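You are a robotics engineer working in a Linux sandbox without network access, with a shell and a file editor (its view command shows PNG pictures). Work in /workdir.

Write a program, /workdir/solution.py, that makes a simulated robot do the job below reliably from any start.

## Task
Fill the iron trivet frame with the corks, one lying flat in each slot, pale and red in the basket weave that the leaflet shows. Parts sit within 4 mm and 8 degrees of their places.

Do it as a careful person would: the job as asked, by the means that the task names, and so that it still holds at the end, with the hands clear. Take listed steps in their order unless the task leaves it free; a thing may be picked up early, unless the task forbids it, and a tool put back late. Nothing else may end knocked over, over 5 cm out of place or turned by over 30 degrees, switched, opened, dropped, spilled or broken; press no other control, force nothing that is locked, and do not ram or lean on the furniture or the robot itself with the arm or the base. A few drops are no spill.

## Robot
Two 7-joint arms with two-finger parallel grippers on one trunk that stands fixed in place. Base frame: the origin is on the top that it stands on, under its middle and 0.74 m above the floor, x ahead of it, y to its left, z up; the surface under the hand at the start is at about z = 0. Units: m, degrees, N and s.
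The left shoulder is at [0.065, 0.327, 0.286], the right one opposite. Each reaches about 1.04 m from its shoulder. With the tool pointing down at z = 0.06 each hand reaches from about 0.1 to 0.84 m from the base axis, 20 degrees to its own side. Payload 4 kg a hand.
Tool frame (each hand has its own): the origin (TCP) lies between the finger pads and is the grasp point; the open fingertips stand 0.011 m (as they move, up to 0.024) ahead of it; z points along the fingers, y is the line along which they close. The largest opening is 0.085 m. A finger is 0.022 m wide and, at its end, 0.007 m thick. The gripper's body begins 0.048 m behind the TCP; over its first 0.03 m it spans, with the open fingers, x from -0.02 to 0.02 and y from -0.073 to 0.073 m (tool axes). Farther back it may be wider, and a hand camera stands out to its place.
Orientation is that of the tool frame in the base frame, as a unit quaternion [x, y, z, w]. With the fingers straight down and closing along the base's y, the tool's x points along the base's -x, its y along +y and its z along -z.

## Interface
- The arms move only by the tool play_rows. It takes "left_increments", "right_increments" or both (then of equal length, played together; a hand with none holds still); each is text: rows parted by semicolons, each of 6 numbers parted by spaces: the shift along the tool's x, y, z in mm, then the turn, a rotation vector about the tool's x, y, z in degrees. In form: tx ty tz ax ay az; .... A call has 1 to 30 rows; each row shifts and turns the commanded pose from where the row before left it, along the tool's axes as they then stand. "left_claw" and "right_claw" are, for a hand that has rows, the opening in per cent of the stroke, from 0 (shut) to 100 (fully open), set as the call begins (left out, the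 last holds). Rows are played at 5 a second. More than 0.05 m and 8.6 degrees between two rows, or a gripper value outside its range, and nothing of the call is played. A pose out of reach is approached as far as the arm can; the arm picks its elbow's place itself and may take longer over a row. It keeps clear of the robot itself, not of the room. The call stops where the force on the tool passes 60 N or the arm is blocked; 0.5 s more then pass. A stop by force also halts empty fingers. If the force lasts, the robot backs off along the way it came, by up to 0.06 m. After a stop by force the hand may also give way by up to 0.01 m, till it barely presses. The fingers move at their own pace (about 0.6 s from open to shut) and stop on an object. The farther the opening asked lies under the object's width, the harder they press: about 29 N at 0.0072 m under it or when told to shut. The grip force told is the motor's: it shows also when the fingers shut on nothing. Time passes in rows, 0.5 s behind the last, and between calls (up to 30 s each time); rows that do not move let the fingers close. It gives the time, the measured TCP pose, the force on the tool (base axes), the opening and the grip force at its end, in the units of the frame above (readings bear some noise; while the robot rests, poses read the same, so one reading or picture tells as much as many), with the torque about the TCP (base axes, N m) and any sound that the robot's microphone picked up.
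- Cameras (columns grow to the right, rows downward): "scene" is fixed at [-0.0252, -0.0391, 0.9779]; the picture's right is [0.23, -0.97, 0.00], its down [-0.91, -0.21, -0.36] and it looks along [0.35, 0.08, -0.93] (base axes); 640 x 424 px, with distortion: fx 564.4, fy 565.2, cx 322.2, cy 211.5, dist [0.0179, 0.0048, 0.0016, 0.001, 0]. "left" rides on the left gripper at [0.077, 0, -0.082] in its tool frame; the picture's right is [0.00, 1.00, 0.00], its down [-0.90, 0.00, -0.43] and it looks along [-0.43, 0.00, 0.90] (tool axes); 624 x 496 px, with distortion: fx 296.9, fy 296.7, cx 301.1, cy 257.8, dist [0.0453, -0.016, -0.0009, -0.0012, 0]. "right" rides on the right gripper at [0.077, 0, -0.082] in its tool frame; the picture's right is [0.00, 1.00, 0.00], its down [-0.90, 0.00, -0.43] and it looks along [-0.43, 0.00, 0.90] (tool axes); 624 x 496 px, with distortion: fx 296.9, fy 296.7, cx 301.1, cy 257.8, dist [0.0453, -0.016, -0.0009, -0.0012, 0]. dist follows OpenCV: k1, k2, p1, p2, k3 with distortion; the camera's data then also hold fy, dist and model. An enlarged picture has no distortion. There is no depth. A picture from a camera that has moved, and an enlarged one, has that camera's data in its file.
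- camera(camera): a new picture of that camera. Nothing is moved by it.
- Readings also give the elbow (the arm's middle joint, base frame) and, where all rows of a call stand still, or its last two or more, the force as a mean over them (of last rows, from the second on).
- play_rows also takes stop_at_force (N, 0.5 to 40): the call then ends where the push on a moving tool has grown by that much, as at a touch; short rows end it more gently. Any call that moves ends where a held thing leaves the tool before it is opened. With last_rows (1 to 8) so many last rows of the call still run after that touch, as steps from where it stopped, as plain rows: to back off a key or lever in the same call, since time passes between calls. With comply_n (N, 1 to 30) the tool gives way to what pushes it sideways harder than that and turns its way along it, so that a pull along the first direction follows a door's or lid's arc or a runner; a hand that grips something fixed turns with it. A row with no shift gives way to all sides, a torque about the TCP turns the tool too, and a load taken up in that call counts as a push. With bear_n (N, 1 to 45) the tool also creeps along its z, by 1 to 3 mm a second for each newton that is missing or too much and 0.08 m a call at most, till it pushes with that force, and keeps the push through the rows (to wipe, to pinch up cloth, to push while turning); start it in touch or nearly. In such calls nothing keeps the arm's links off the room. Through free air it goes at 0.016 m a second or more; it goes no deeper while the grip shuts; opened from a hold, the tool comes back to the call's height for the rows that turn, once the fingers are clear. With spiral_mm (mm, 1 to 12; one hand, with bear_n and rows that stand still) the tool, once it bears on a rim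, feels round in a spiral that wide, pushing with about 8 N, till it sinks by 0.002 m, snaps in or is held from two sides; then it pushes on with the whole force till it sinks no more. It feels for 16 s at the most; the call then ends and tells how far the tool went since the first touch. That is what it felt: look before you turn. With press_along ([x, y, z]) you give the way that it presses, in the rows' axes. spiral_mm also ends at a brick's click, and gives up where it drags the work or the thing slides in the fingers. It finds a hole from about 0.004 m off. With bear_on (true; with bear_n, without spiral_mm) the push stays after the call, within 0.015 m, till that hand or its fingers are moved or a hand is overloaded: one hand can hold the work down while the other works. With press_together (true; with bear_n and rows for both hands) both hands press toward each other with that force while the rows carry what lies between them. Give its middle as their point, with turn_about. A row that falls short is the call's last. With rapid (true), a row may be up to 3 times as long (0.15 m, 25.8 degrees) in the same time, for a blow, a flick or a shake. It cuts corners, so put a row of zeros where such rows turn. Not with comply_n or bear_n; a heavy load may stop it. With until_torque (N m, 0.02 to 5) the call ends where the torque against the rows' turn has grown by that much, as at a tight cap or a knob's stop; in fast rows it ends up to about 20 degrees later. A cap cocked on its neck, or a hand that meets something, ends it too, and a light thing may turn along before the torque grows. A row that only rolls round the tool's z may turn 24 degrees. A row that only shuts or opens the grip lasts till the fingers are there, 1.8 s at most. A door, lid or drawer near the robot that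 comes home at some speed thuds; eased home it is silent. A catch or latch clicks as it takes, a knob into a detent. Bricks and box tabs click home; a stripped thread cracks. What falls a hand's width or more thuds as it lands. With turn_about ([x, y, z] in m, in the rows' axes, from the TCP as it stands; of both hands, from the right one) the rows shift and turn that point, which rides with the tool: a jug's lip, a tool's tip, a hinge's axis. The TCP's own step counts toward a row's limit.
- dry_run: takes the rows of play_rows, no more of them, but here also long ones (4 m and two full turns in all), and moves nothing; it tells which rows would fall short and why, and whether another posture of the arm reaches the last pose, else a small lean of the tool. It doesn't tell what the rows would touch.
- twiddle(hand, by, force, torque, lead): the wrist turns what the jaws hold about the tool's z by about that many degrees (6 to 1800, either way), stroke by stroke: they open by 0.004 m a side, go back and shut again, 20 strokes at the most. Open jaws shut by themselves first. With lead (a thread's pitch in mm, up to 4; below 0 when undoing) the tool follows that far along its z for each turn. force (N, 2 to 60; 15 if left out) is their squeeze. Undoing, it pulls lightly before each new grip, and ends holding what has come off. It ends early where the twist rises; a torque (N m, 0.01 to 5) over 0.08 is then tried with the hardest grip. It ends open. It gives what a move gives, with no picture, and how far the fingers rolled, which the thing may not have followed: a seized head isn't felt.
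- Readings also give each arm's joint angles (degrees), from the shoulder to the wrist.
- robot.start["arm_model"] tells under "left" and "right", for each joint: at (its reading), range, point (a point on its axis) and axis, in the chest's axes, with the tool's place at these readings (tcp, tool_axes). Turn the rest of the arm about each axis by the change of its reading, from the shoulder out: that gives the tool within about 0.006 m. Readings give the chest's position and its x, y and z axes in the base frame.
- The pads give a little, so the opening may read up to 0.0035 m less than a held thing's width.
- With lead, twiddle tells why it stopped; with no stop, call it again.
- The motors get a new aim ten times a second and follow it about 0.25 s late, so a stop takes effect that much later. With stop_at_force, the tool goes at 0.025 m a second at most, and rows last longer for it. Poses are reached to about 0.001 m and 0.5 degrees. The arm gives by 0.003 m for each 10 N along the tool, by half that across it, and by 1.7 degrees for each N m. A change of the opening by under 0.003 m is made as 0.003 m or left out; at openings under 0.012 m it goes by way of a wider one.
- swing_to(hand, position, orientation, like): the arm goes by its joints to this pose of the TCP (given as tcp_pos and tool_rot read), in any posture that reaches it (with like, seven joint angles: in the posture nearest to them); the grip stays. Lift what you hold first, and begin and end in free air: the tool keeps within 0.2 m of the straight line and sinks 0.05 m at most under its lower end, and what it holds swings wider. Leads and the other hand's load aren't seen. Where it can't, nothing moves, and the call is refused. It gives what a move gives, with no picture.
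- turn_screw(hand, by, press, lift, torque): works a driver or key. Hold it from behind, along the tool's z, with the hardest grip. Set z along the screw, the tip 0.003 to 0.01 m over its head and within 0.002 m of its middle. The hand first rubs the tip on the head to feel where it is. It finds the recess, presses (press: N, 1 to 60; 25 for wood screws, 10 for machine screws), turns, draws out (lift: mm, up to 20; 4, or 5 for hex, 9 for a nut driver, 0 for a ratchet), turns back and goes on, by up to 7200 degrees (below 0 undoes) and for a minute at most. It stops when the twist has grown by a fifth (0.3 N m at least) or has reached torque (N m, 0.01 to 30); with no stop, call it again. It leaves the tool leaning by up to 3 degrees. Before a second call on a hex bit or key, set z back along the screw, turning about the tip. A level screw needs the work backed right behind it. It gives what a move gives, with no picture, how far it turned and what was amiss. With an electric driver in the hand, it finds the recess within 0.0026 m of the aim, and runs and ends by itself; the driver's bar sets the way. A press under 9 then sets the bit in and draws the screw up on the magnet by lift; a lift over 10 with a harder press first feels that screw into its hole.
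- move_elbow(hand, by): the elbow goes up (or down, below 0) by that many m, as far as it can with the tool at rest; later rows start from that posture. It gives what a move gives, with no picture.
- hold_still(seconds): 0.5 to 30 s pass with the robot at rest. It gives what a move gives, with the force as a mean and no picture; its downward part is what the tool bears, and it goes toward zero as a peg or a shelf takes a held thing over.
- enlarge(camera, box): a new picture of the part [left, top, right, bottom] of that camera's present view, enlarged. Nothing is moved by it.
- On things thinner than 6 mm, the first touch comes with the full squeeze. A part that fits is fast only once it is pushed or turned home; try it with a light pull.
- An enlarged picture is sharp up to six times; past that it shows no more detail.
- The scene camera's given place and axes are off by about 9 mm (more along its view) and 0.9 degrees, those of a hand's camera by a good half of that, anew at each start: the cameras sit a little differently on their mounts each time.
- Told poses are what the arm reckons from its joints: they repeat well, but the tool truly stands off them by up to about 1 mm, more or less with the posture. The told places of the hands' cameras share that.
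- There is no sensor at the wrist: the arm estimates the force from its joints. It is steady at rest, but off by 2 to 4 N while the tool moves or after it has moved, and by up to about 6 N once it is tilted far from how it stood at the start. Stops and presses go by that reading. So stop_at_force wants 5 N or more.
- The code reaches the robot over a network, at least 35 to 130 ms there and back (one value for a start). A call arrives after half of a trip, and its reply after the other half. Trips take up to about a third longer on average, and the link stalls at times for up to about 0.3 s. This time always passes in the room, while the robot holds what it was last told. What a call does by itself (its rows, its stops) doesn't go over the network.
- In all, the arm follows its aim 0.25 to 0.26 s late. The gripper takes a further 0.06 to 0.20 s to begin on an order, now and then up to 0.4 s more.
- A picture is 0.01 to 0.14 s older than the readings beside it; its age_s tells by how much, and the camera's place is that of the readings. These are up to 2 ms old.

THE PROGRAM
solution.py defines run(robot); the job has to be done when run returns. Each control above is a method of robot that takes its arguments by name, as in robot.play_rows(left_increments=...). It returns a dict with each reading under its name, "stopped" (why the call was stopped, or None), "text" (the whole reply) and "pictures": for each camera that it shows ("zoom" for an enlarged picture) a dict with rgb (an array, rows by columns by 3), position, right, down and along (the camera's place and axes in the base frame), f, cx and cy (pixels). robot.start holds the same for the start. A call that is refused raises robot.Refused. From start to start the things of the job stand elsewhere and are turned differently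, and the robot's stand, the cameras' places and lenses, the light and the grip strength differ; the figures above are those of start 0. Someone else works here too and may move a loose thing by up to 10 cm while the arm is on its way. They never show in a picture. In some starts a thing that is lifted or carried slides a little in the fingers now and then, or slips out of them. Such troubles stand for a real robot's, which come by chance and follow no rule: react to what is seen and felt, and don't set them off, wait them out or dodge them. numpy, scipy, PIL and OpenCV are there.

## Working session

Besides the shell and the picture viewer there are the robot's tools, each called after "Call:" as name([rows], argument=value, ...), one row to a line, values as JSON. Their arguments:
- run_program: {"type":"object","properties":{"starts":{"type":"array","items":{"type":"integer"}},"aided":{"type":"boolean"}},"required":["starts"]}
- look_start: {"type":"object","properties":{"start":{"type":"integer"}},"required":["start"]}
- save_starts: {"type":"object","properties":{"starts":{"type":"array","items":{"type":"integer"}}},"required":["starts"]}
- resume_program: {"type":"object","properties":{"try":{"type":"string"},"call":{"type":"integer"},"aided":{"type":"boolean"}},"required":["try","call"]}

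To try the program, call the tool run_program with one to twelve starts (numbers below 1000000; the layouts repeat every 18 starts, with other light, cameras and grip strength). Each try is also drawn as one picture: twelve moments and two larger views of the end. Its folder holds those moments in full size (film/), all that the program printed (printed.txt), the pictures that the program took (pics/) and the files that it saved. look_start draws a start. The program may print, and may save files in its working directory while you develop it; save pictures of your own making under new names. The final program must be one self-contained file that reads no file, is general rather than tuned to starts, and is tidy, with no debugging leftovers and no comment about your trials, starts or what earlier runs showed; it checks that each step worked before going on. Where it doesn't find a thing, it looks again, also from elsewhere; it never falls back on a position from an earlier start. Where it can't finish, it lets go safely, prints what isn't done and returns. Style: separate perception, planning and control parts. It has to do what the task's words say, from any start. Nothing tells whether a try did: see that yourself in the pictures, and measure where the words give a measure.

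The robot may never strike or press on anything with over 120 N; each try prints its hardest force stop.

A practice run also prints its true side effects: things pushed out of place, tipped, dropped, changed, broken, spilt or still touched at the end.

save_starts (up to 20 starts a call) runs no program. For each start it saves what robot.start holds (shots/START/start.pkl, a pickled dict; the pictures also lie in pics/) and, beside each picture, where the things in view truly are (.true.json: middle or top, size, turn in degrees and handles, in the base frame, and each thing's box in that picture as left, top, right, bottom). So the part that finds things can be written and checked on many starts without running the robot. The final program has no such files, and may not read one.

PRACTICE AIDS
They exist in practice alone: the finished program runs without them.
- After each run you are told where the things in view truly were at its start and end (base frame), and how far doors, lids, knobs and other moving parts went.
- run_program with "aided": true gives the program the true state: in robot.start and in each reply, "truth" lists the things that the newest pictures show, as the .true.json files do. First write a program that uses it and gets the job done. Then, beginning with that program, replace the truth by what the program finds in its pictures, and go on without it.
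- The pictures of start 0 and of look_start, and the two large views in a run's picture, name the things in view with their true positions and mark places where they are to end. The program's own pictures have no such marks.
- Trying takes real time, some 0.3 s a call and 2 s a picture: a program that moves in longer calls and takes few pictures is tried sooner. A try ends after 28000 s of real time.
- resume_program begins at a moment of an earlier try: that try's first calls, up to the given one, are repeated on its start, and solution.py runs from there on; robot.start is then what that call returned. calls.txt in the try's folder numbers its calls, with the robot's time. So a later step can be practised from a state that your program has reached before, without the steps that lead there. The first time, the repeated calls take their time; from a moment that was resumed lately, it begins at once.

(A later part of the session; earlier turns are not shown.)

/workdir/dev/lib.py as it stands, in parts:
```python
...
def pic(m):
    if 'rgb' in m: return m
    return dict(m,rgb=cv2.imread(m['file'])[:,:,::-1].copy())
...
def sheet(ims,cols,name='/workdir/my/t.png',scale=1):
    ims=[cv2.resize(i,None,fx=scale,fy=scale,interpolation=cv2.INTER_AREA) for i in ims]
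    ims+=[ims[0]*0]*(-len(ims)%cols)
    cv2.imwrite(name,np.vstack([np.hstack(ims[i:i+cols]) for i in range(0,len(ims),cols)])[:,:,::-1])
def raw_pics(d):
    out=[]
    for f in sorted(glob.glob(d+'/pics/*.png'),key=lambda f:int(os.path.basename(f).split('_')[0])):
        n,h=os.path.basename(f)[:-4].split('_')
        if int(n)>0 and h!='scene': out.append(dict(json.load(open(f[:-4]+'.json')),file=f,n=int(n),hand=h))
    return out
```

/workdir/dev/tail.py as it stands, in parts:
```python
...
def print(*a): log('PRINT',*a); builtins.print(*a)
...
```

Call:
run_program(starts=[318,319,321,322,323,324,325,326])

```text
start 318: the program ran to its end; ended at 561 s after 390 calls; force stops 0; side effects: none; picture: runs/021_start318/film.png
truly, at the start (base frame, m): iron trivet frame middle [0.232, 0.002, 0.01], turned 89.0 degrees; pale cork middle [0.268, 0.265, 0.016], turned 97.0 degrees; pale cork middle [0.381, -0.256, 0.016], turned -11.0 degrees; wine-dyed cork middle [0.286, 0.191, 0.016], turned 104.0 degrees; wine-dyed cork middle [0.426, 0.225, 0.016], turned 118.0 degrees; pale cork middle [0.32, 0.356, 0.016], turned 112.0 degrees; pale cork middle [0.323, -0.169, 0.016], turned 95.0 degrees; wine-dyed cork middle [0.25, 0.339, 0.016], turned 95.0 degrees; wine-dyed cork middle [0.356, 0.208, 0.016], turned 17.0 degrees; pale cork middle [0.338, 0.282, 0.016], turned 0.0 degrees; pale cork middle [0.298, -0.319, 0.016], turned -9.0 degrees; wine-dyed cork middle [0.227, -0.308, 0.016], turned 80.0 degrees; wine-dyed cork middle [0.369, -0.331, 0.016], turned 85.0 degrees; pale cork middle [0.31, -0.244, 0.016], turned -9.0 degrees; pale cork middle [0.39, 0.373, 0.016], turned 6.0 degrees; wine-dyed cork middle [0.239, -0.233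, 0.016], turned -24.0 degrees
truly, at the end (base frame, m): iron trivet frame middle [0.232, 0.002, 0.01], turned 89.0 degrees; pale cork middle [0.299, 0.052, 0.02], turned -1.0 degrees; pale cork middle [0.273, 0.053, 0.02], turned -1.0 degrees; wine-dyed cork middle [0.285, 0.013, 0.02], turned 89.0 degrees; wine-dyed cork middle [0.284, -0.012, 0.02], turned 89.0 degrees; pale cork middle [0.245, 0.002, 0.02], turned 179.0 degrees; pale cork middle [0.219, 0.002, 0.02], turned 179.0 degrees; wine-dyed cork middle [0.231, -0.063, 0.02], turned 89.0 degrees; wine-dyed cork middle [0.181, -0.01, 0.02], turned 89.0 degrees; pale cork middle [0.27, -0.051, 0.02], turned -1.0 degrees; pale cork middle [0.196, 0.055, 0.02], turned -1.0 degrees; wine-dyed cork middle [0.18, 0.016, 0.02], turned -91.0 degrees; wine-dyed cork middle [0.234, 0.041, 0.02], turned 89.0 degrees; pale cork middle [0.166, -0.048, 0.02], turned 178.0 degrees; pale cork middle [0.169, 0.055, 0.02], turned 179.0 degrees; wine-dyed cork middle [0.234, 0.066, 0.02], turned -91.0 degrees
Done: a cork lies flat in each slot.

start 319: the program ran to its end; ended at 589 s after 399 calls; force stops 0; side effects: none; picture: runs/021_start319/film.png
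truly, at the start (base frame, m): iron trivet frame middle [0.431, 0.016, 0.01], turned -102.0 degrees; pale cork middle [0.283, 0.27, 0.016], turned 78.0 degrees; pale cork middle [0.374, -0.232, 0.016], turned 7.0 degrees; wine-dyed cork middle [0.276, 0.195, 0.016], turned 85.0 degrees; wine-dyed cork middle [0.419, 0.182, 0.016], turned 100.0 degrees; pale cork middle [0.361, 0.34, 0.016], turned 94.0 degrees; pale cork middle [0.291, -0.168, 0.016], turned 114.0 degrees; wine-dyed cork middle [0.289, 0.346, 0.016], turned 76.0 degrees; wine-dyed cork middle [0.348, 0.188, 0.016], turned -2.0 degrees; pale cork middle [0.354, 0.264, 0.016], turned -19.0 degrees; pale cork middle [0.315, -0.318, 0.016], turned 10.0 degrees; wine-dyed cork middle [0.244, -0.33, 0.016], turned 98.0 degrees; wine-dyed cork middle [0.386, -0.307, 0.016], turned 103.0 degrees; pale cork middle [0.303, -0.243, 0.016], turned 10.0 degrees; pale cork middle [0.433, 0.333, 0.016], turned -13.0 degrees; wine-dyed cork middle [0.232, -0.255, 0.016], turned -6.0 degrees
truly, at the end (base frame, m): iron trivet frame middle [0.431, 0.016, 0.01], turned -102.0 degrees; pale cork middle [0.505, 0.053, 0.02], turned 168.0 degrees; pale cork middle [0.418, 0.019, 0.02], turned -11.0 degrees; wine-dyed cork middle [0.439, 0.054, 0.02], turned 78.0 degrees; wine-dyed cork middle [0.484, 0.018, 0.02], turned 78.0 degrees; pale cork middle [0.479, 0.059, 0.02], turned -13.0 degrees; pale cork middle [0.444, 0.013, 0.02], turned 170.0 degrees; wine-dyed cork middle [0.445, 0.079, 0.02], turned 78.0 degrees; wine-dyed cork middle [0.479, -0.007, 0.02], turned -102.0 degrees; pale cork middle [0.484, -0.047, 0.02], turned -12.0 degrees; pale cork middle [0.357, -0.022, 0.02], turned 168.0 degrees; wine-dyed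 cork middle [0.383, 0.039, 0.02], turned 78.0 degrees; wine-dyed cork middle [0.424, -0.022, 0.02], turned 78.0 degrees; pale cork middle [0.382, -0.026, 0.02], turned 168.0 degrees; pale cork middle [0.378, 0.08, 0.02], turned -11.0 degrees; wine-dyed cork middle [0.378, 0.014, 0.02], turned -102.0 degrees
Done: a cork lies flat in each slot.

start 321: the program ran to its end; ended at 559 s after 384 calls; force stops 0; side effects: none; picture: runs/021_start321/film.png
truly, at the start (base frame, m): iron trivet frame middle [0.261, 0.107, 0.01], turned -83.0 degrees; pale cork middle [0.215, 0.351, 0.016], turned 105.0 degrees; pale cork middle [0.329, -0.188, 0.016], turned -9.0 degrees; wine-dyed cork middle [0.243, 0.28, 0.016], turned 111.0 degrees; wine-dyed cork middle [0.377, 0.332, 0.016], turned 126.0 degrees; pale cork middle [0.255, 0.448, 0.016], turned 120.0 degrees; pale cork middle [0.267, -0.103, 0.016], turned 98.0 degrees; wine-dyed cork middle [0.188, 0.422, 0.016], turned 103.0 degrees; wine-dyed cork middle [0.31, 0.306, 0.016], turned 25.0 degrees; pale cork middle [0.282, 0.377, 0.016], turned 8.0 degrees; pale cork middle [0.248, -0.254, 0.016], turned -7.0 degrees; wine-dyed cork middle [0.177, -0.245, 0.016], turned 82.0 degrees; wine-dyed cork middle [0.32, -0.263, 0.016], turned 87.0 degrees; pale cork middle [0.258, -0.179, 0.016], turned -7.0 degrees; pale cork middle [0.322, 0.474, 0.016], turned 14.0 degrees; wine-dyed cork middle [0.186, -0.17, 0.016], turned -22.0 degrees
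truly, at the end (base frame, m): iron trivet frame middle [0.261, 0.107, 0.01], turned -83.0 degrees; pale cork middle [0.191, 0.151, 0.02], turned -173.0 degrees; pale cork middle [0.293, 0.164, 0.02], turned -173.0 degrees; wine-dyed cork middle [0.254, 0.171, 0.02], turned 96.0 degrees; wine-dyed cork middle [0.266, 0.069, 0.02], turned 95.0 degrees; pale cork middle [0.217, 0.154, 0.02], turned 5.0 degrees; pale cork middle [0.32, 0.166, 0.02], turned -173.0 degrees; wine-dyed cork middle [0.208, 0.115, 0.02], turned -83.0 degrees; wine-dyed cork middle [0.211, 0.088, 0.02], turned -82.0 degrees; pale cork middle [0.248, 0.106, 0.02], turned -173.0 degrees; pale cork middle [0.331, 0.063, 0.02], turned 6.0 degrees; wine-dyed cork middle [0.311, 0.126, 0.02], turned 97.0 degrees; wine-dyed cork middle [0.269, 0.044, 0.02], turned 97.0 degrees; pale cork middle [0.305, 0.06, 0.02], turned 6.0 degrees; pale cork middle [0.228, 0.051, 0.02], turned 6.0 degrees; wine-dyed cork middle [0.315, 0.101, 0.02], turned 97.0 degrees
Done: a cork lies flat in each slot.

start 322: the program ran to its end; ended at 610 s after 397 calls; force stops 0; side effects: none; picture: runs/021_start322/film.png
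truly, at the start (base frame, m): iron trivet frame middle [0.374, 0.003, 0.01], turned -100.0 degrees; pale cork middle [0.264, 0.297, 0.016], turned 83.0 degrees; pale cork middle [0.352, -0.243, 0.016], turned 2.0 degrees; wine-dyed cork middle [0.263, 0.221, 0.016], turned 90.0 degrees; wine-dyed cork middle [0.407, 0.22, 0.016], turned 104.0 degrees; pale cork middle [0.337, 0.373, 0.016], turned 98.0 degrees; pale cork middle [0.276, -0.172, 0.016], turned 108.0 degrees; wine-dyed cork middle [0.265, 0.373, 0.016], turned 81.0 degrees; wine-dyed cork middle [0.335, 0.221, 0.016], turned 3.0 degrees; pale cork middle [0.336, 0.297, 0.016], turned -14.0 degrees; pale cork middle [0.285, -0.323, 0.016], turned 4.0 degrees; wine-dyed cork middle [0.357, -0.319, 0.016], turned 98.0 degrees; pale cork middle [0.28, -0.248, 0.016], turned 4.0 degrees; pale cork middle [0.409, 0.372, 0.016], turned -8.0 degrees; wine-dyed cork middle [0.209, -0.252, 0.016], turned -11.0 degrees; wine-dyed cork middle [0.408, 0.296, 0.016], turned 5.0 degrees
truly, at the end (base frame, m): iron trivet frame middle [0.374, 0.003, 0.01], turned -100.0 degrees; pale cork middle [0.403, -0.056, 0.02], turned -10.0 degrees; pale cork middle [0.447, 0.042, 0.02], turned 170.0 degrees; wine-dyed cork middle [0.422, -0.019, 0.02], turned 80.0 degrees; wine-dyed cork middle [0.427, 0.006, 0.02], turned 80.0 degrees; pale cork middle [0.326, -0.042, 0.02], turned 170.0 degrees; pale cork middle [0.301, -0.037, 0.02], turned 170.0 degrees; wine-dyed cork middle [0.367, -0.036, 0.02], turned 79.0 degrees; wine-dyed cork middle [0.385, 0.066, 0.02], turned 80.0 degrees; pale cork middle [0.428, -0.06, 0.02], turned -10.0 degrees; pale cork middle [0.387, 0.0, 0.02], turned -10.0 degrees; wine-dyed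 cork middle [0.325, 0.025, 0.02], turned 80.0 degrees; wine-dyed cork middle [0.363, -0.061, 0.02], turned 80.0 degrees; pale cork middle [0.361, 0.004, 0.02], turned -10.0 degrees; pale cork middle [0.319, 0.065, 0.02], turned -10.0 degrees; wine-dyed cork middle [0.321, -0.002, 0.02], turned 80.0 degrees
Done: a cork lies flat in each slot.

start 323: the program ran to its end; ended at 583 s after 383 calls; force stops 0; side effects: none; picture: runs/021_start323/film.png
truly, at the start (base frame, m): iron trivet frame middle [0.284, 0.107, 0.01], turned 76.0 degrees; pale cork middle [0.252, 0.389, 0.016], turned 78.0 degrees; pale cork middle [0.341, -0.184, 0.016], turned -19.0 degrees; wine-dyed cork middle [0.245, 0.314, 0.016], turned 85.0 degrees; wine-dyed cork middle [0.389, 0.301, 0.016], turned 100.0 degrees; pale cork middle [0.33, 0.459, 0.016], turned 94.0 degrees; pale cork middle [0.295, -0.091, 0.016], turned 88.0 degrees; wine-dyed cork middle [0.258, 0.465, 0.016], turned 77.0 degrees; wine-dyed cork middle [0.317, 0.307, 0.016], turned -2.0 degrees; pale cork middle [0.324, 0.383, 0.016], turned -19.0 degrees; pale cork middle [0.25, -0.236, 0.016], turned -17.0 degrees; wine-dyed cork middle [0.181, -0.215, 0.016], turned 72.0 degrees; wine-dyed cork middle [0.319, -0.257, 0.016], turned 77.0 degrees; pale cork middle [0.272, -0.163, 0.016], turned -17.0 degrees; pale cork middle [0.402, 0.453, 0.016], turned -13.0 degrees; wine-dyed cork middle [0.204, -0.142, 0.016], turned -32.0 degrees
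truly, at the end (base frame, m): iron trivet frame middle [0.284, 0.107, 0.01], turned 76.0 degrees; pale cork middle [0.233, 0.172, 0.02], turned -14.0 degrees; pale cork middle [0.334, 0.148, 0.02], turned -14.0 degrees; wine-dyed cork middle [0.23, 0.106, 0.02], turned 76.0 degrees; wine-dyed cork middle [0.299, 0.17, 0.02], turned 75.0 degrees; pale cork middle [0.234, 0.066, 0.02], turned -14.0 degrees; pale cork middle [0.334, 0.041, 0.02], turned 166.0 degrees; wine-dyed cork middle [0.236, 0.133, 0.02], turned 76.0 degrees; wine-dyed cork middle [0.293, 0.144, 0.02], turned -104.0 degrees; pale cork middle [0.271, 0.11, 0.02], turned 166.0 degrees; pale cork middle [0.296, 0.105, 0.02], turned -14.0 degrees; wine-dyed cork middle [0.268, 0.044, 0.02], turned 76.0 degrees; wine-dyed cork middle [0.337, 0.108, 0.02], turned 76.0 degrees; pale cork middle [0.309, 0.048, 0.02], turned -14.0 degrees; pale cork middle [0.209, 0.073, 0.02], turned -14.0 degrees; wine-dyed cork middle [0.331, 0.083, 0.02], turned 76.0 degrees
Done: a cork lies flat in each slot.

start 324: the program ran to its end; ended at 627 s after 390 calls; force stops 0; side effects: none; picture: runs/021_start324/film.png
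truly, at the start (base frame, m): iron trivet frame middle [0.283, 0.046, 0.01], turned 90.0 degrees; pale cork middle [0.189, 0.289, 0.016], turned 87.0 degrees; pale cork middle [0.338, -0.221, 0.016], turned 5.0 degrees; wine-dyed cork middle [0.193, 0.213, 0.016], turned 93.0 degrees; wine-dyed cork middle [0.337, 0.221, 0.016], turned 108.0 degrees; pale cork middle [0.256, 0.369, 0.016], turned 102.0 degrees; pale cork middle [0.258, -0.153, 0.016], turned 111.0 degrees; wine-dyed cork middle [0.184, 0.365, 0.016], turned 85.0 degrees; wine-dyed cork middle [0.265, 0.217, 0.016], turned 7.0 degrees; pale cork middle [0.261, 0.293, 0.016], turned -10.0 degrees; pale cork middle [0.275, -0.304, 0.016], turned 7.0 degrees; wine-dyed cork middle [0.203, -0.312, 0.016], turned 95.0 degrees; wine-dyed cork middle [0.346, -0.296, 0.016], turned 100.0 degrees; pale cork middle [0.267, -0.228, 0.016], turned 7.0 degrees; pale cork middle [0.328, 0.373, 0.016], turned -4.0 degrees; wine-dyed cork middle [0.195, -0.236, 0.016], turned -8.0 degrees
truly, at the end (base frame, m): iron trivet frame middle [0.283, 0.046, 0.01], turned 90.0 degrees; pale cork middle [0.219, 0.097, 0.02], turned 0.0 degrees; pale cork middle [0.322, -0.005, 0.02], turned 1.0 degrees; wine-dyed cork middle [0.232, 0.033, 0.02], turned 90.0 degrees; wine-dyed cork middle [0.335, 0.059, 0.02], turned 90.0 degrees; pale cork middle [0.243, 0.098, 0.02], turned -180.0 degrees; pale cork middle [0.347, -0.006, 0.02], turned -179.0 degrees; wine-dyed cork middle [0.231, 0.058, 0.02], turned -90.0 degrees; wine-dyed cork middle [0.283, 0.11, 0.02], turned -90.0 degrees; pale cork middle [0.244, -0.006, 0.02], turned -180.0 degrees; pale cork middle [0.296, 0.045, 0.02], turned 0.0 degrees; wine-dyed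 cork middle [0.283, -0.019, 0.02], turned -90.0 degrees; wine-dyed cork middle [0.282, 0.085, 0.02], turned 90.0 degrees; pale cork middle [0.347, 0.098, 0.02], turned 0.0 degrees; pale cork middle [0.27, 0.047, 0.02], turned -180.0 degrees; wine-dyed cork middle [0.334, 0.033, 0.02], turned 90.0 degrees
Done: a cork lies flat in each slot.

start 325: the program ran to its end; ended at 586 s after 397 calls; force stops 0; side effects: none; picture: runs/021_start325/film.png
truly, at the start (base frame, m): iron trivet frame middle [0.409, 0.01, 0.01], turned 171.0 degrees; pale cork middle [0.198, 0.277, 0.016], turned 87.0 degrees; pale cork middle [0.423, -0.306, 0.016], turned -21.0 degrees; wine-dyed cork middle [0.204, 0.201, 0.016], turned 94.0 degrees; wine-dyed cork middle [0.347, 0.211, 0.016], turned 109.0 degrees; pale cork middle [0.265, 0.357, 0.016], turned 103.0 degrees; pale cork middle [0.38, -0.211, 0.016], turned 86.0 degrees; wine-dyed cork middle [0.193, 0.352, 0.016], turned 85.0 degrees; wine-dyed cork middle [0.276, 0.206, 0.016], turned 7.0 degrees; pale cork middle [0.27, 0.282, 0.016], turned -10.0 degrees; pale cork middle [0.33, -0.354, 0.016], turned -19.0 degrees; wine-dyed cork middle [0.262, -0.331, 0.016], turned 70.0 degrees; wine-dyed cork middle [0.398, -0.378, 0.016], turned 75.0 degrees; pale cork middle [0.355, -0.283, 0.016], turned -19.0 degrees; pale cork middle [0.337, 0.362, 0.016], turned -4.0 degrees; wine-dyed cork middle [0.287, -0.259, 0.016], turned -34.0 degrees
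truly, at the end (base frame, m): iron trivet frame middle [0.409, 0.01, 0.01], turned 171.0 degrees; pale cork middle [0.408, -0.002, 0.02], turned 81.0 degrees; pale cork middle [0.451, -0.061, 0.02], turned 82.0 degrees; wine-dyed cork middle [0.389, -0.039, 0.02], turned -10.0 degrees; wine-dyed cork middle [0.345, 0.02, 0.02], turned 172.0 degrees; pale cork middle [0.455, -0.036, 0.02], turned 82.0 degrees; pale cork middle [0.352, -0.021, 0.02], turned 81.0 degrees; wine-dyed cork middle [0.43, 0.06, 0.02], turned 172.0 degrees; wine-dyed cork middle [0.371, 0.017, 0.02], turned -9.0 degrees; pale cork middle [0.349, -0.046, 0.02], turned -99.0 degrees; pale cork middle [0.368, 0.081, 0.02], turned -99.0 degrees; wine-dyed cork middle [0.404, 0.063, 0.02], turned 171.0 degrees; wine-dyed cork middle [0.474, 0.001, 0.02], turned -9.0 degrees; pale cork middle [0.364, 0.056, 0.02], turned -98.0 degrees; pale cork middle [0.467, 0.041, 0.02], turned 81.0 degrees; wine-dyed cork middle [0.447, 0.004, 0.02], turned 171.0 degrees
Done: a cork lies flat in each slot.

start 326: the program ran to its end; ended at 760 s after 474 calls; force stops 0; side effects: none; picture: runs/021_start326/film.png
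truly, at the start (base frame, m): iron trivet frame middle [0.388, 0.005, 0.01], turned -10.0 degrees; pale cork middle [0.242, 0.304, 0.016], turned 70.0 degrees; pale cork middle [0.445, -0.287, 0.016], turned -2.0 degrees; wine-dyed cork middle [0.224, 0.23, 0.016], turned 77.0 degrees; wine-dyed cork middle [0.364, 0.197, 0.016], turned 91.0 degrees; pale cork middle [0.33, 0.361, 0.016], turned 85.0 degrees; pale cork middle [0.373, -0.21, 0.016], turned 104.0 degrees; wine-dyed cork middle [0.26, 0.378, 0.016], turned 68.0 degrees; wine-dyed cork middle [0.294, 0.213, 0.016], turned -10.0 degrees; pale cork middle [0.312, 0.287, 0.016], turned -27.0 degrees; pale cork middle [0.372, -0.362, 0.016], turned 0.0 degrees; wine-dyed cork middle [0.3, -0.361, 0.016], turned 88.0 degrees; wine-dyed cork middle [0.444, -0.363, 0.016], turned 93.0 degrees; pale cork middle [0.373, -0.286, 0.016], turned 0.0 degrees; pale cork middle [0.4, 0.345, 0.016], turned -21.0 degrees; wine-dyed cork middle [0.301, -0.285, 0.016], turned -15.0 degrees
truly, at the end (base frame, m): iron trivet frame middle [0.388, 0.005, 0.01], turned -10.0 degrees; pale cork middle [0.349, 0.078, 0.02], turned 80.0 degrees; pale cork middle [0.433, -0.043, 0.02], turned 80.0 degrees; wine-dyed cork middle [0.452, -0.005, 0.02], turned -10.0 degrees; wine-dyed cork middle [0.365, -0.045, 0.02], turned -10.0 degrees; pale cork middle [0.385, -0.008, 0.02], turned 81.0 degrees; pale cork middle [0.33, -0.024, 0.02], turned 80.0 degrees; wine-dyed cork middle [0.409, 0.054, 0.02], turned -10.0 degrees; wine-dyed cork middle [0.35, 0.012, 0.02], turned -10.0 degrees; pale cork middle [0.325, -0.05, 0.02], turned -100.0 degrees; pale cork middle [0.446, 0.035, 0.02], turned 80.0 degrees; wine-dyed cork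 middle [0.383, 0.058, 0.02], turned 170.0 degrees; wine-dyed cork middle [0.325, 0.017, 0.02], turned 170.0 degrees; pale cork middle [0.39, 0.017, 0.02], turned 80.0 degrees; pale cork middle [0.45, 0.059, 0.02], turned -100.0 degrees; wine-dyed cork middle [0.425, -0.002, 0.02], turned 170.0 degrees
Setback: the frame is not where it was.
Setback: the frame is not where it was.
Done: a cork lies flat in each slot.
```

```bash
cd /workdir; sed -n 545,662p solution.py; sed -n 1598,1995p solution.py
```

```text
# ---- the frame -----------------------------------------------------------------------


def frame_outline(view, pose):
    """The rim's upper edge, or the lower one on sides that face the camera."""
    camera, count = pose.to_local(view.camera.position), 72
    parts = []
    for side in range(4):
        normal, tangent, _ = turn("z", 90 * side).T
        height = FRAME_TOP if camera @ normal < FRAME_HALF else FRAME_FEET
        along = np.linspace(-0.93, 0.93, count)[:, None] * tangent
        points = FRAME_HALF * (normal + along) + height * UP
        parts.append((points, [tangent] * count, [normal] * count, [side] * count))
    return Outline(*map(np.concatenate, zip(*parts)))


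def fit_frame(view, guess, reaches=(0.004, 0.002, 0.001), tolerance=0.0008, ways=(0, 1)):
    """The frame close to a guess, or None if the picture does not bear it out.

    ways lists the frame's axes along which its edges have to fix its place. Along any
    other axis for which too little of the rim is seen, the guess stands.
    """
    start = np.array([guess.x, guess.y, guess.yaw])
    values, (edges,) = fit_outline(
        [view], frame_outline, lambda v: Frame(*v).pose, start, (0.003, 0.003, 1.0), reaches, "iron"
    )
    pose = Frame(*values).pose
    counts = np.bincount(edges.outline.sides[edges.fitting(pose, tolerance)], minlength=4)
    fixed = counts[:2] + counts[2:] >= 10
    if not fixed[list(ways)].all() or counts.sum() < max(40, 0.33 * edges.visible.sum()):
        return None
    x, y, _ = pose.to_base(pose.to_local(guess.pose.position) * np.r_[~fixed, 0])
    return Frame(x, y, values[2])


def refined(view, frame):
    """A frame that was just measured, corrected by as much of its rim as a close view shows."""
    return fit_frame(view, frame, ways=()) or frame


def with_weave_direction(view, frame):
    """Turn the frame by a quarter if the lines between paired slots run the other way."""
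    along, across = np.linspace(-0.017, 0.017, 15), np.linspace(-0.006, 0.006, 25)
    strip = box_points(along, across, [FRAME_TOP]).reshape(len(along), len(across), 3)
    vote = 0.0
    for row, cell, _ in SLOTS[::2]:
        middle = np.array([cell - 1, row - 1, 0]) * CELL_PITCH
        strips = [frame.pose.to_base(middle + strip @ turn("z", a).T) for a in (0, 90)]
        if all(view.shows(points).all() for points in strips):
            lines = [np.median(view.sample(view.rgb, view.project(s)), axis=0) for s in strips]
            lengthwise, crosswise = (np.log(line + 4).std(axis=0).sum() for line in lines)
            sign = 1 if WEAVE[row][cell] == "pale" else -1
            vote += sign * (lengthwise - crosswise) / (lengthwise + crosswise + 1e-6)
    if abs(vote) < 0.8:
        return None
    return Frame(frame.x, frame.y, frame.yaw + (0 if vote > 0 else 90))


def find_frame(view, area=WORK_AREA):
    """Search a view for the dark square rim with bare table around it."""
    top = TopView(view, FRAME_TOP, 0.003, area)
    iron, wood, seen = (
        m.astype(np.float32) for m in (top.classes["iron"], top.classes["pale"], top.seen)
    )
    offsets = np.arange(-50, 51) * top.cell
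    grid = box_points(offsets, offsets, [0.0]).reshape(len(offsets), len(offsets), 3)

    def share(mask, band):
        kernel = (band / band.sum()).astype(np.float32)
        sums = [cv2.filter2D(m, -1, kernel, borderType=cv2.BORDER_CONSTANT) for m in (mask, seen)]
        return sums[0] / np.maximum(sums[1], 0.55)

    guesses = []
    for yaw in np.arange(0, 90, 5.0):
        reach = Square(0, 0, yaw).reach_of(grid)
        rim, around = (reach > 0.074) & (reach < 0.084), (reach > 0.087) & (reach < 0.101)
        score = share(iron, rim) + share(0.5 * (wood - iron), around)
        best = np.unravel_index(score.argmax(), score.shape)
        guesses.append((score[best], Frame(*top.points[best][:2], yaw)))
    for score, guess in sorted(guesses, key=lambda g: -g[0])[:3]:
        rough = score > 0.75 and fit_frame(view, guess, (0.012, 0.008, 0.005, 0.004), 0.004)
        if rough:
            return with_weave_direction(view, rough)
    return None


def calibrate_mount(views, frame):
    """Find how the camera truly sits on the hand from several views of the frame.

    Gives the mount's correction and the frame, or None if the views do not agree.
    """
    prior = np.r_[np.zeros(6), frame.x, frame.y, frame.yaw]
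    spread = np.array([0.005, 0.005, 0.008] + [0.6] * 3 + [0.02, 0.02, 5.0])
    values, edges = prior, []

    def misses(tried):
        parts = []
        for found in edges:
            found.view.set_mount(tried[:6])
            upper = found.outline.points[:, 2] > FRAME_FEET
            parts.append(found.misses(Frame(*tried[6:]).pose)[found.found & upper])
        return np.concatenate(parts + [(tried - prior) / spread])

    for reach in (0.025, 0.015, 0.006, 0.003, 0.0015):
        pose = Frame(*values[6:]).pose
        edges = [trace_edges(v, frame_outline(v, pose), pose, reach, "iron") for v in views]
        values = least_squares(misses, values, loss="cauchy", f_scale=250 * reach, x_scale=spread).x
        misses(values)
    pose = Frame(*values[6:]).pose
    shares = [e.fitting(pose, 0.0008).sum() / max(e.visible.sum(), 1) for e in edges]
    if min(shares) < 0.35 or np.mean(shares) < 0.6 or (np.abs(values) > 4 * spread)[:6].any():
        return None
    return values[:6], Frame(*values[6:])


# ---- corks ---------------------------------------------------------------------------




class Observer:
    """Takes the cameras to where something has to be seen, and keeps the world up to date."""

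    def __init__(self, team, world):
        self.team, self.world = team, world
        self.yaws = cycle((0, 60, -60))  # a second look at something comes from another side

    def survey(self):
        """Find the frame, the trays, the boards and the corks from high up."""
        for arm in self.team.arms.values():
            arm.rise_to(HIGH)
        self.team.use("right")
        self._note_overview(self.team.arms["left"].look_from(self.team.arms["left"].aim))
        for view in self._overviews(OVERVIEW_SPOTS):
            self._note_overview(view)
            if self.world.frame is not None and len(self.world.trays) >= 2:
                break
        if self.world.frame is None:
            raise Setback("the frame is not in sight")
        for view in self._overviews([(0.42, self.world.frame.y + by) for by in (0.25, 0, -0.3)]):
            self._note_overview(view)

    def calibrate(self, arm):
        """Find out, once for each arm, how its camera sits and how it sees the table."""
        if arm.mount is not None:
            return
        _, poses = easiest(self.world, arm.hand, calibration_choices(self.world.frame))
        if not poses:
            raise Setback(f"the {arm.hand} camera cannot be brought over the frame")
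        views = [arm.look_from(pose) for pose in poses]
        result = calibrate_mount(views, self.world.frame)
        if result is None:
            self._find_frame_again()
            raise Setback("the views of the frame do not agree")
        arm.mount, self.world.frame = result
        arm.table_tone = np.mean([view.table_tone for view in views], axis=0)

    def locate_frame(self, view):
        """Measure the frame in a view, and search the view if it is not where it was."""
        frame = fit_frame(view, self.world.frame, (0.006, 0.003, 0.001))
        if frame is None:
            found = find_frame(view)
            frame = found and fit_frame(view, found)
        return self._note_frame(view, frame)

    def inspect_frame(self):
        """See from three places how each slot is, and which corks lie on and around the frame."""
        world, before = self.world, self.world.frame
        views = self._stereo_views((before.x, before.y))
        if not views or not all([self.locate_frame(view) for view in views]):
            self._find_frame_again()
            raise Setback("the frame is not where it was")
        frame = world.frame
        if np.hypot(frame.x - before.x, frame.y - before.y) > 0.03:
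            raise Setback("the frame has been moved")
        trusted = [slot for slot in SLOTS if world.doubts[slot] < MOST_DOUBTS]
        world.filled = {slot for slot in trusted if is_seated(views, frame, slot)}
        if len(world.felt) == len(SLOTS):
            world.filled |= {slot for slot in SLOTS if has_its_colour(views, frame, slot)}
        world.loose = [cork for cork in world.loose if not world.is_on_frame(cork)]
        empty = {slot for slot in SLOTS if all(is_empty(view, frame, slot) for view in views)}
        world.covered = set(SLOTS) - world.filled - empty
        if len(world.filled) < len(SLOTS):
            self._note_corks_in_depth(views, (frame.x, frame.y))
        world.felt &= world.filled

    def examine(self, spot):
        """See from three places which corks lie around a spot."""
        views = self._stereo_views(spot)
        if views:
            self._note_trays(views[0])
            self._note_corks_in_depth(views, spot)

    def look_again(self, arm, cork):
        """The cork below the hand as it lies now, or None if it is not there."""
        world, view = self.world, arm.look()
        if world.lies_flat(cork):
            self._note_lying_corks(view, area_around(cork.centre, 0.14))
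            near = [c for c in world.loose if c is not cork and c.is_near(cork, 0.03, 90)]
            again = min(near, key=lambda c: c.gap_to(cork)[0], default=None)
        else:
            again = refit_cork(view, cork)
            world.take_in([again] if again else [], [cork])
        world.loose = [known for known in world.loose if known is not cork]
        return again

    def measure_load(self, arm):
        """A view past the held cork, after seeing how it sits in the fingers."""
        view = arm.look()
        if arm.load.hold is BY_ENDS:
            cork = find_held_cork(view, arm.load.seen_from(view.tool))
            if cork is not None:
                arm.load.pose = view.tool.inverse().carrying(cork.pose)
        for cork in [arm.load.seen_from(view.tool)] + self.world.seated():
            view.hide_cork(cork)
        return view

    def _overviews(self, spots):
        for spot in spots:
            for pose in self.team.use_for(overview_choices(spot, OVERVIEW_DISTANCE)):
                yield self.team.working.look_from(pose)

    def _stereo_views(self, spot):
        poses = self.team.use_for(stereo_choices(spot, next(self.yaws)))
        if poses:
            self.calibrate(self.team.working)
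        return [self.team.working.look_from(pose) for pose in poses]

    def _find_frame_again(self):
        for view in self._overviews([(0.29, self.world.frame.y)] + OVERVIEW_SPOTS):
            if self._note_frame(view, find_frame(view)):
                return
        raise Setback("the frame is not in sight")

    def _note_overview(self, view):
        for board in find_boards(view):
            self.world.add_board(board)
        self._note_frame(view, find_frame(view))
        self._note_trays(view)
        self._note_lying_corks(view, WORK_AREA)

    def _note_frame(self, view, frame):
        world = self.world
        if frame is None or world.is_print(view.camera.position, frame.pose.position):
            return False
        world.frame = frame.turned_toward(world.frame.yaw if world.frame else 45.0)
        return True

    def _note_trays(self, view):
        for new in find_trays(view):
            others = [t for t in self.world.trays if np.hypot(t.x - new.x, t.y - new.y) > 0.2]
            self.world.trays = others + [new]

    def _note_lying_corks(self, view, area):
        world = self.world
        raised = [cork for cork in world.loose if not world.lies_flat(cork)]
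        expected = [c for c in world.loose if c not in raised and is_in_sight(c, [view], area)]
        found = [
            cork
            for cork in find_lying_corks(view, area, expected)
            if not world.is_on_frame(cork)
            and not world.is_print(view.camera.position, cork.centre)
            and not any(cork.overlaps(other) for other in raised)
        ]
        world.take_in(found, expected)

    def _note_corks_in_depth(self, views, spot):
        world, area = self.world, area_around(spot, 0.2)
        guesses = [cork for slot in world.covered for cork in standing_guesses(world.frame, slot)]
        found = []
        for cork in find_corks_in_depth(views, area, world.seated(), guesses):
            slot = world.slot_of(cork)
            if slot is not None:
                world.filled.add(slot)
                world.covered.discard(slot)
            elif world.is_print(views[0].camera.position, cork.centre):
                continue
            elif is_in_sight(cork, views, area) or not any(map(cork.overlaps, world.loose)):
                found.append(cork)
        world.take_in(found, [cork for cork in world.loose if is_in_sight(cork, views, area)])


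class Job:
    """Fills the frame in checked steps, and takes stock after each one that did not work."""

    def __init__(self, robot):
        self.world = World()
        self.team = Team(robot, self.world)
        self.observer = Observer(self.team, self.world)
        self.frame_in_doubt = False
        self.spot_in_doubt = None
        self.spots_searched = 0

    def run(self):
        for _ in range(MOST_STEPS):
            try:
                if not self.step():
                    break
            except (Setback, ValueError) as setback:  # a fit to a poor picture may break down
                print(f"Setback: {setback}.")
                self.frame_in_doubt = True
                self.free_hand(self.team.working)
        for arm in self.team.arms.values():
            with suppress(Setback):
                self.team.park(arm)
        self.report()

    def step(self):
        """Do the next useful thing; False when there is none left."""
        if self.world.frame is None:
            self.observer.survey()
        elif self.spot_in_doubt is not None:
            spot, self.spot_in_doubt = self.spot_in_doubt, None
            self.observer.examine(spot)
        elif self.frame_in_doubt:
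            self.observer.inspect_frame()
            self.frame_in_doubt = False
        elif len(self.world.felt) < len(SLOTS):
            return self.check_doubtful_slot() or self.transfer_cork() or self.search()
        else:
            return False
        return True

    def report(self):
        missing = [slot for slot in SLOTS if slot not in self.world.felt]
        if self.world.frame is None:
            print("Not done: the trivet frame was not found.")
        elif missing:
            for row, cell, _ in missing:
                where = f"row {row + 1}, cell {cell + 1}"
                print(f"Not done: a {WEAVE[row][cell]} cork lying flat in {where}.")
        elif self.frame_in_doubt:
            print("Not done: the last look over the filled frame.")
        else:
            print("Done: a cork lies flat in each slot.")

    def search(self):
        """Look at one more spot for missing corks; False when all have been looked at."""
        world, spots = self.world, search_spots(self.world)
        if self.spots_searched >= len(spots):
            return False
        self.spots_searched += 1
        if self.spots_searched <= 2 and (world.covered or world.filled - world.felt):
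            world.doubts.clear()
            self.frame_in_doubt = True
        self.observer.examine(spots[self.spots_searched - 1])
        return True

    def transfer_cork(self):
        """Fetch a cork and seat it; one whose ends are blocked is first laid on a tray."""
        postures = {hand: arm.joints for hand, arm in self.team.arms.items()}
        plan = next_transfer(self.world, postures, self.team.working.hand)
        if plan is None:
            return False
        grip, slot = plan
        arm = self.team.use(grip.hand)
        self.observer.calibrate(arm)
        self.pick(arm, grip)
        self.spots_searched = 0
        if self.world.covered:
            self.frame_in_doubt = True
        if arm.load.hold is BY_ENDS:
            self.seat(arm, slot)
        else:
            self.free_hand(arm)
        return True

    def pick(self, arm, grip):
        try:
            for _ in range(3):
                arm.travel(grip.pose.shifted(HOVER * UP))
                arm.set_opening(grip.opening)
                cork = self.observer.look_again(arm, grip.cork)
                if cork is None:
                    raise Setback("the cork is not where it was seen")
                new = best_grip(self.world, arm.hand, arm.joints, cork)
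                if new is None:
                    raise Setback("there is no room to grip the cork")
                (distance, angle), grip = grip.pose.gap_to(new.pose), new
                if distance < 0.025 and angle < 20:
                    return self.close_on(arm, grip)
            raise Setback("the cork does not lie still")
        except Setback:
            grip.cork.failures[grip.kind] += 1
            if not self.world.is_on_frame(grip.cork):
                self.spot_in_doubt = grip.cork.centre[:2]
            raise

    def close_on(self, arm, grip):
        if abs(arm.reading("width") - grip.opening) > 0.002:
            arm.set_opening(grip.opening)
        arm.lower_to(grip.pose)
        arm.set_opening(grip.hold.width - SQUEEZE)
        if not arm.holds(grip.hold):
            arm.set_opening(grip.opening)
            raise Setback("the jaws did not close on the cork")
        self.world.loose.remove(grip.cork)
        arm.load = Load(grip.cork.colour, grip.hold, grip.pose.inverse().carrying(grip.cork.pose))

    def carry(self, arm, target):
        """Take the held cork over a target, low and level if the arm can do that."""
        world, cork = self.world, arm.load.seen_from(arm.aim)
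        height, offset = carry_height(world, cork), arm.load.pose.position
        arm.move(arm.aim.shifted((height - cork.centre[2]) * UP), step=0.02)
        lift = (height - target.centre[2]) * UP
        poses = place_poses(world, arm.hand, target, arm.load, arm.joints)
        if not poses:
            raise Setback("the place for the cork is out of reach")
        for pose in poses[:6]:
            for way in level_ways(world, arm.hand, arm.aim, pose.shifted(lift), offset):
                if arm.can_follow(way + [pose]):
                    return arm.move(*way, step=0.03)
        arm.move(arm.aim.shifted(0.04 * UP))
        arm.travel(poses[0].shifted(lift + 0.04 * UP))
        arm.move(poses[0].shifted(lift))

    def seat(self, arm, slot):
        """Lower the held cork into a slot in two stages, each after a look, and check it."""
        view, frame = self.bring_over(arm, slot)
        for stage, spare in enumerate((0.007, 0.0)):
            if stage > 0:
                view = self.observer.measure_load(arm)
                frame = refined(view, frame)
            if not is_empty(view, frame, slot):
                raise Setback("the slot is not free")
            cork = arm.load.seen_from(view.tool)
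            release = release_pose(self.world, arm.aim, cork, frame.seat(slot))
            arm.lower_to(release.shifted(spare * UP))
        arm.let_go()
        self.world.doubts[slot] = 0
        self.settle(arm, frame, slot)

    def bring_over(self, arm, slot):
        """Carry the cork over a slot; gives the view from there and the frame as it shows."""
        world = self.world
        self.carry(arm, world.frame.seat(slot))
        view = self.observer.measure_load(arm)
        frame = fit_frame(view, world.frame, ways=(0,) if slot_colour(slot) == "pale" else (1,))
        if frame is not None and frame.pose.gap_to(world.frame.pose)[0] < 0.003:
            return view, frame
        arm.move(arm.aim.shifted(0.09 * UP))
        if not self.observer.locate_frame(self.observer.measure_load(arm)):
            raise Setback("the frame is not where it was")
        self.carry(arm, world.frame.seat(slot))
        view = self.observer.measure_load(arm)
        return view, refined(view, world.frame)

    def settle(self, arm, frame, slot):
        """Feel that a cork lies flat and see that it is in place.

        One that has an end up on the wall is nudged in: the jaws close slowly over the
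        slot, so low that only a raised end is in their way.
        """
        world, pose = self.world, feeling_pose(arm.aim.axes, frame.seat(slot))
        world.doubts[slot] += 1
        nudges = 0
        while not arm.comes_down_to(pose, FEELING_OPENING):
            if nudges == 2 or not arm.comes_down_to(pose, NUDGING_OPENINGS[0]):
                raise Setback("the cork does not lie flat in its slot")
            for opening in NUDGING_OPENINGS[1:]:
                arm.set_opening(opening)
            arm.set_opening(2 * CORK_HALF)
            nudges += 1
        arm.move(pose.shifted(HOVER * UP), opening=BY_ENDS.openings[0])
        view = arm.look()
        if not has_its_colour([view], refined(view, frame), slot):
            raise Setback("the cork is not seen in its slot")
        world.note_seated(slot)
        self.frame_in_doubt |= len(world.felt) == len(SLOTS)

    def check_doubtful_slot(self):
        """Go to a slot whose cork has not been felt to lie flat; False if there is none."""
        world = self.world
        for slot in doubtful_slots(world):
            poses = self.team.use_for(feeling_choices(world.frame.seat(slot)))
            if not poses:
                continue
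            arm = self.team.working
            self.observer.calibrate(arm)
            view = arm.look_from(poses[0])
            frame = refined(view, world.frame)
            if is_empty(view, frame, slot):
                world.filled.discard(slot)
                world.covered.discard(slot)
                world.loose = [cork for cork in world.loose if caught_slot(world, cork) != slot]
            else:
                self.settle(arm, frame, slot)
            return True
        return False

    def free_hand(self, arm):
        """Lay down what the hand still holds, on a tray if it can, and rise clear."""
        if arm.load is not None:
            for stage in (self.carry_to_tray, self.lower_to_rest):
                with suppress(Setback):
                    if arm.holds(arm.load.hold):
                        stage(arm)
            self.spot_in_doubt = arm.pose.position[:2]
            with suppress(Setback):
                arm.let_go()
        arm.rise_to(0.14)

    def carry_to_tray(self, arm):
        for place in islice(resting_places(self.world, arm.hand, arm.joints, arm.load), 4):
            self.carry(arm, place)
            if is_bare_tray(self.observer.measure_load(arm), place):
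                return

    def lower_to_rest(self, arm):
        cork = arm.load.seen_from(arm.aim)
        gap = cork.centre[2] - cork.half_height - self.world.ground(cork.centre[None])[0]
        arm.lower_to(arm.aim.shifted((0.001 - gap) * UP))


def run(robot):
    Job(robot).run()
```

View /workdir/runs/021_start326/film.png

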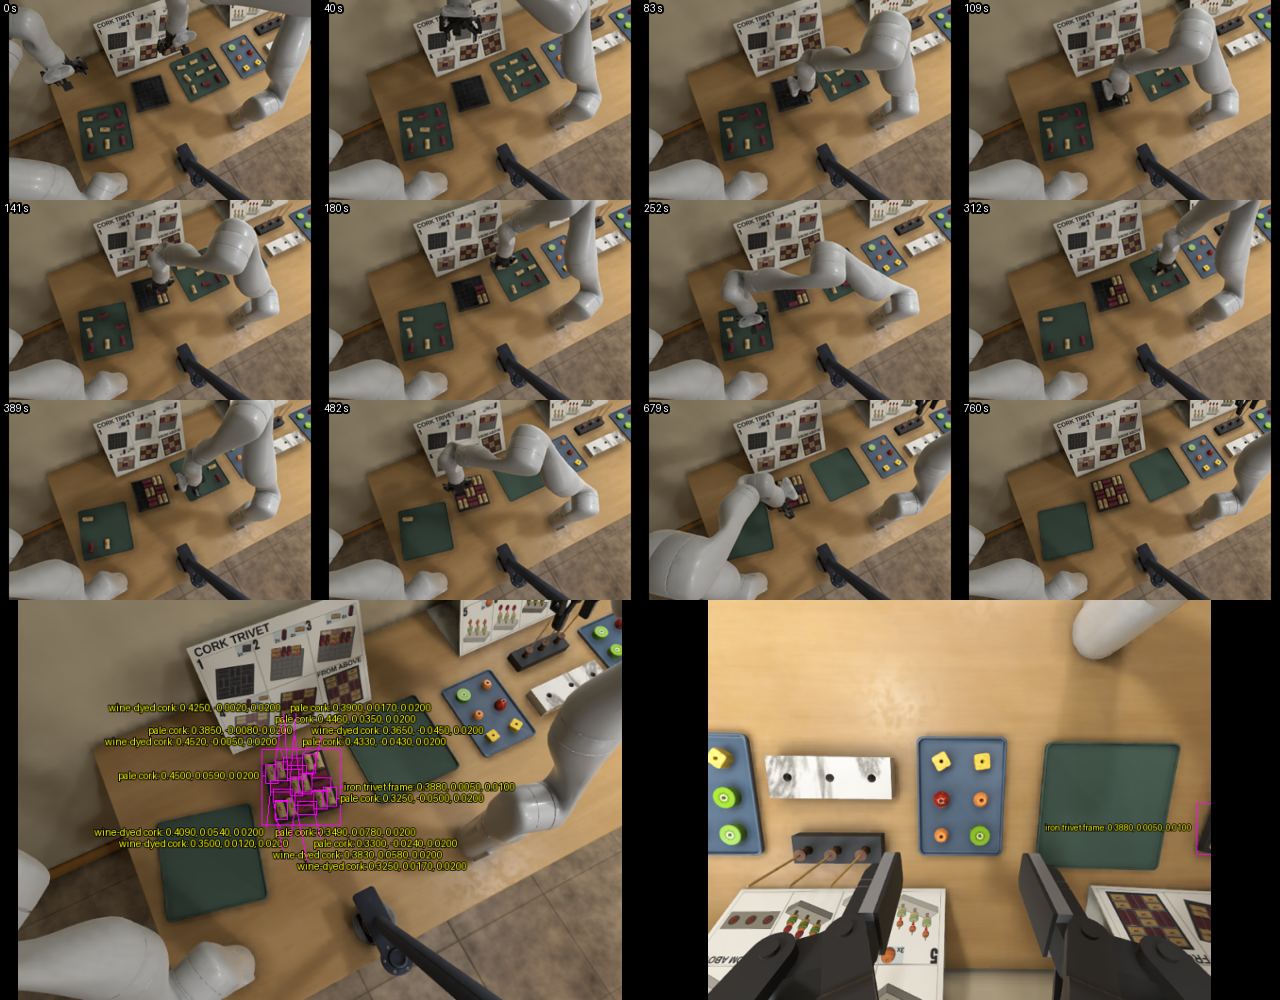

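```bash
cd /workdir/dev; cat > t71.py <<'E'
from lib import *
d='/workdir/runs/021_start326'
P=raw_pics(d)
print([(q['n'],q['hand'][0]) for q in P])
ims=[]
for q in P[-30:]:
    im=np.clip(pic(q)['rgb']*1.2,0,255).astype(np.uint8)
    cv2.putText(im,str(q['n'])+' '+q['hand'],(5,35),0,1.2,(255,255,0),2)
    ims.append(im)
sheet(ims,6,scale=0.5)
E
python3 t71.py; tail -130 ../runs/021_start326/calls.txt | cut -c1-110
```

```text
[(6, 'l'), (10, 'r'), (14, 'r'), (18, 'r'), (22, 'r'), (26, 'r'), (29, 'r'), (33, 'r'), (36, 'r'), (40, 'r'), (49, 'r'), (51, 'r'), (59, 'r'), (63, 'r'), (71, 'r'), (74, 'r'), (82, 'r'), (85, 'r'), (94, 'r'), (96, 'r'), (104, 'r'), (108, 'r'), (116, 'r'), (118, 'r'), (126, 'r'), (129, 'r'), (137, 'r'), (139, 'r'), (147, 'r'), (150, 'r'), (158, 'r'), (161, 'r'), (168, 'r'), (172, 'r'), (180, 'r'), (182, 'r'), (189, 'r'), (193, 'r'), (200, 'r'), (202, 'r'), (210, 'r'), (214, 'r'), (221, 'r'), (223, 'r'), (231, 'r'), (234, 'r'), (242, 'r'), (244, 'r'), (251, 'r'), (255, 'r'), (262, 'r'), (264, 'r'), (272, 'r'), (275, 'r'), (283, 'r'), (285, 'r'), (292, 'r'), (295, 'r'), (303, 'r'), (305, 'r'), (312, 'r'), (316, 'r'), (323, 'r'), (325, 'r'), (333, 'r'), (336, 'r'), (343, 'r'), (345, 'r'), (350, 'r'), (352, 'r'), (359, 'r'), (362, 'r'), (370, 'r'), (372, 'r'), (376, 'r'), (382, 'r'), (385, 'r'), (389, 'r'), (392, 'r'), (395, 'r'), (398, 'r'), (402, 'r'), (409, 'r'), (411, 'r'), (415, 'r'), (422, 'r'), (425, 'r'), (428, 'r'), (431, 'r'), (434, 'r'), (437, 'r'), (441, 'r'), (448, 'r'), (450, 'r'), (457, 'r'), (460, 'r'), (468, 'r'), (470, 'r'), (477, 'r'), (482, 'l'), (485, 'l'), (488, 'l'), (491, 'l'), (494, 'l'), (502, 'l'), (504, 'l'), (511, 'l'), (514, 'l'), (517, 'l'), (520, 'l')]
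345 507.5 s camera
346 509.0 s swing_to
347 510.1 s play_rows
348 510.2 s camera
349 527.4 s swing_to
350 528.4 s play_rows
351 528.5 s camera
352 530.5 s swing_to
353 531.5 s play_rows
354 531.6 s camera
355 532.9 s swing_to
356 534.0 s play_rows
357 534.1 s camera
358 544.7 s swing_to
359 546.1 s play_rows
360 546.2 s camera
361 547.8 s play_rows
362 550.2 s play_rows
363 552.0 s play_rows
364 553.2 s play_rows
365 553.4 s dry_run
366 555.8 s play_rows
367 555.9 s camera
368 557.4 s play_rows
369 557.5 s camera
370 560.1 s play_rows
371 560.3 s dry_run
372 562.7 s play_rows
373 562.8 s camera
374 565.5 s play_rows
375 566.7 s play_rows
376 568.2 s play_rows
377 576.3 s swing_to
378 577.7 s play_rows
379 577.9 s camera
380 579.6 s swing_to
381 580.7 s play_rows
382 580.8 s camera
383 582.2 s swing_to
384 583.2 s play_rows
385 583.3 s camera
386 591.4 s swing_to
387 592.4 s play_rows
388 592.5 s camera
389 594.0 s swing_to
390 595.0 s play_rows
391 595.1 s camera
392 597.1 s swing_to
393 598.1 s play_rows
394 598.2 s camera
395 607.6 s swing_to
396 608.8 s play_rows
397 608.9 s camera
398 610.6 s play_rows
399 613.1 s play_rows
400 614.8 s play_rows
401 616.0 s play_rows
402 616.2 s dry_run
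403 618.6 s play_rows
404 618.7 s camera
405 620.6 s play_rows
406 620.7 s camera
407 622.2 s play_rows
408 623.5 s play_rows
409 624.5 s play_rows
410 625.7 s play_rows
411 627.6 s play_rows
412 628.8 s play_rows
413 628.9 s camera
414 635.7 s swing_to
415 636.7 s play_rows
416 636.8 s camera
417 638.2 s play_rows
418 640.6 s play_rows
419 642.6 s play_rows
420 643.8 s play_rows
421 643.9 s dry_run
422 648.0 s play_rows
423 648.1 s camera
424 650.0 s play_rows
425 650.1 s camera
426 651.6 s play_rows
427 653.2 s play_rows
428 654.2 s play_rows
429 655.7 s play_rows
430 657.5 s play_rows
431 658.7 s play_rows
432 658.9 s camera
433 667.9 s swing_to
434 678.9 s swing_to
435 679.9 s play_rows
436 680.0 s camera
437 682.2 s swing_to
438 683.3 s play_rows
439 683.4 s camera
440 686.4 s swing_to
441 687.4 s play_rows
442 687.5 s camera
443 689.7 s swing_to
444 690.7 s play_rows
445 690.8 s camera
446 705.8 s swing_to
447 707.0 s play_rows
448 707.1 s camera
449 708.6 s play_rows
450 710.8 s play_rows
451 712.7 s play_rows
452 714.0 s play_rows
453 714.1 s dry_run
454 718.1 s play_rows
455 718.3 s camera
456 720.1 s play_rows
457 720.3 s camera
458 721.8 s play_rows
459 723.0 s play_rows
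460 724.0 s play_rows
461 725.2 s play_rows
462 727.1 s play_rows
463 728.3 s play_rows
464 728.4 s camera
465 740.1 s swing_to
466 741.5 s play_rows
467 741.6 s camera
468 743.0 s swing_to
469 744.1 s play_rows
470 744.2 s camera
471 745.7 s swing_to
472 746.7 s play_rows
473 746.8 s camera
474 759.9 s swing_to
```

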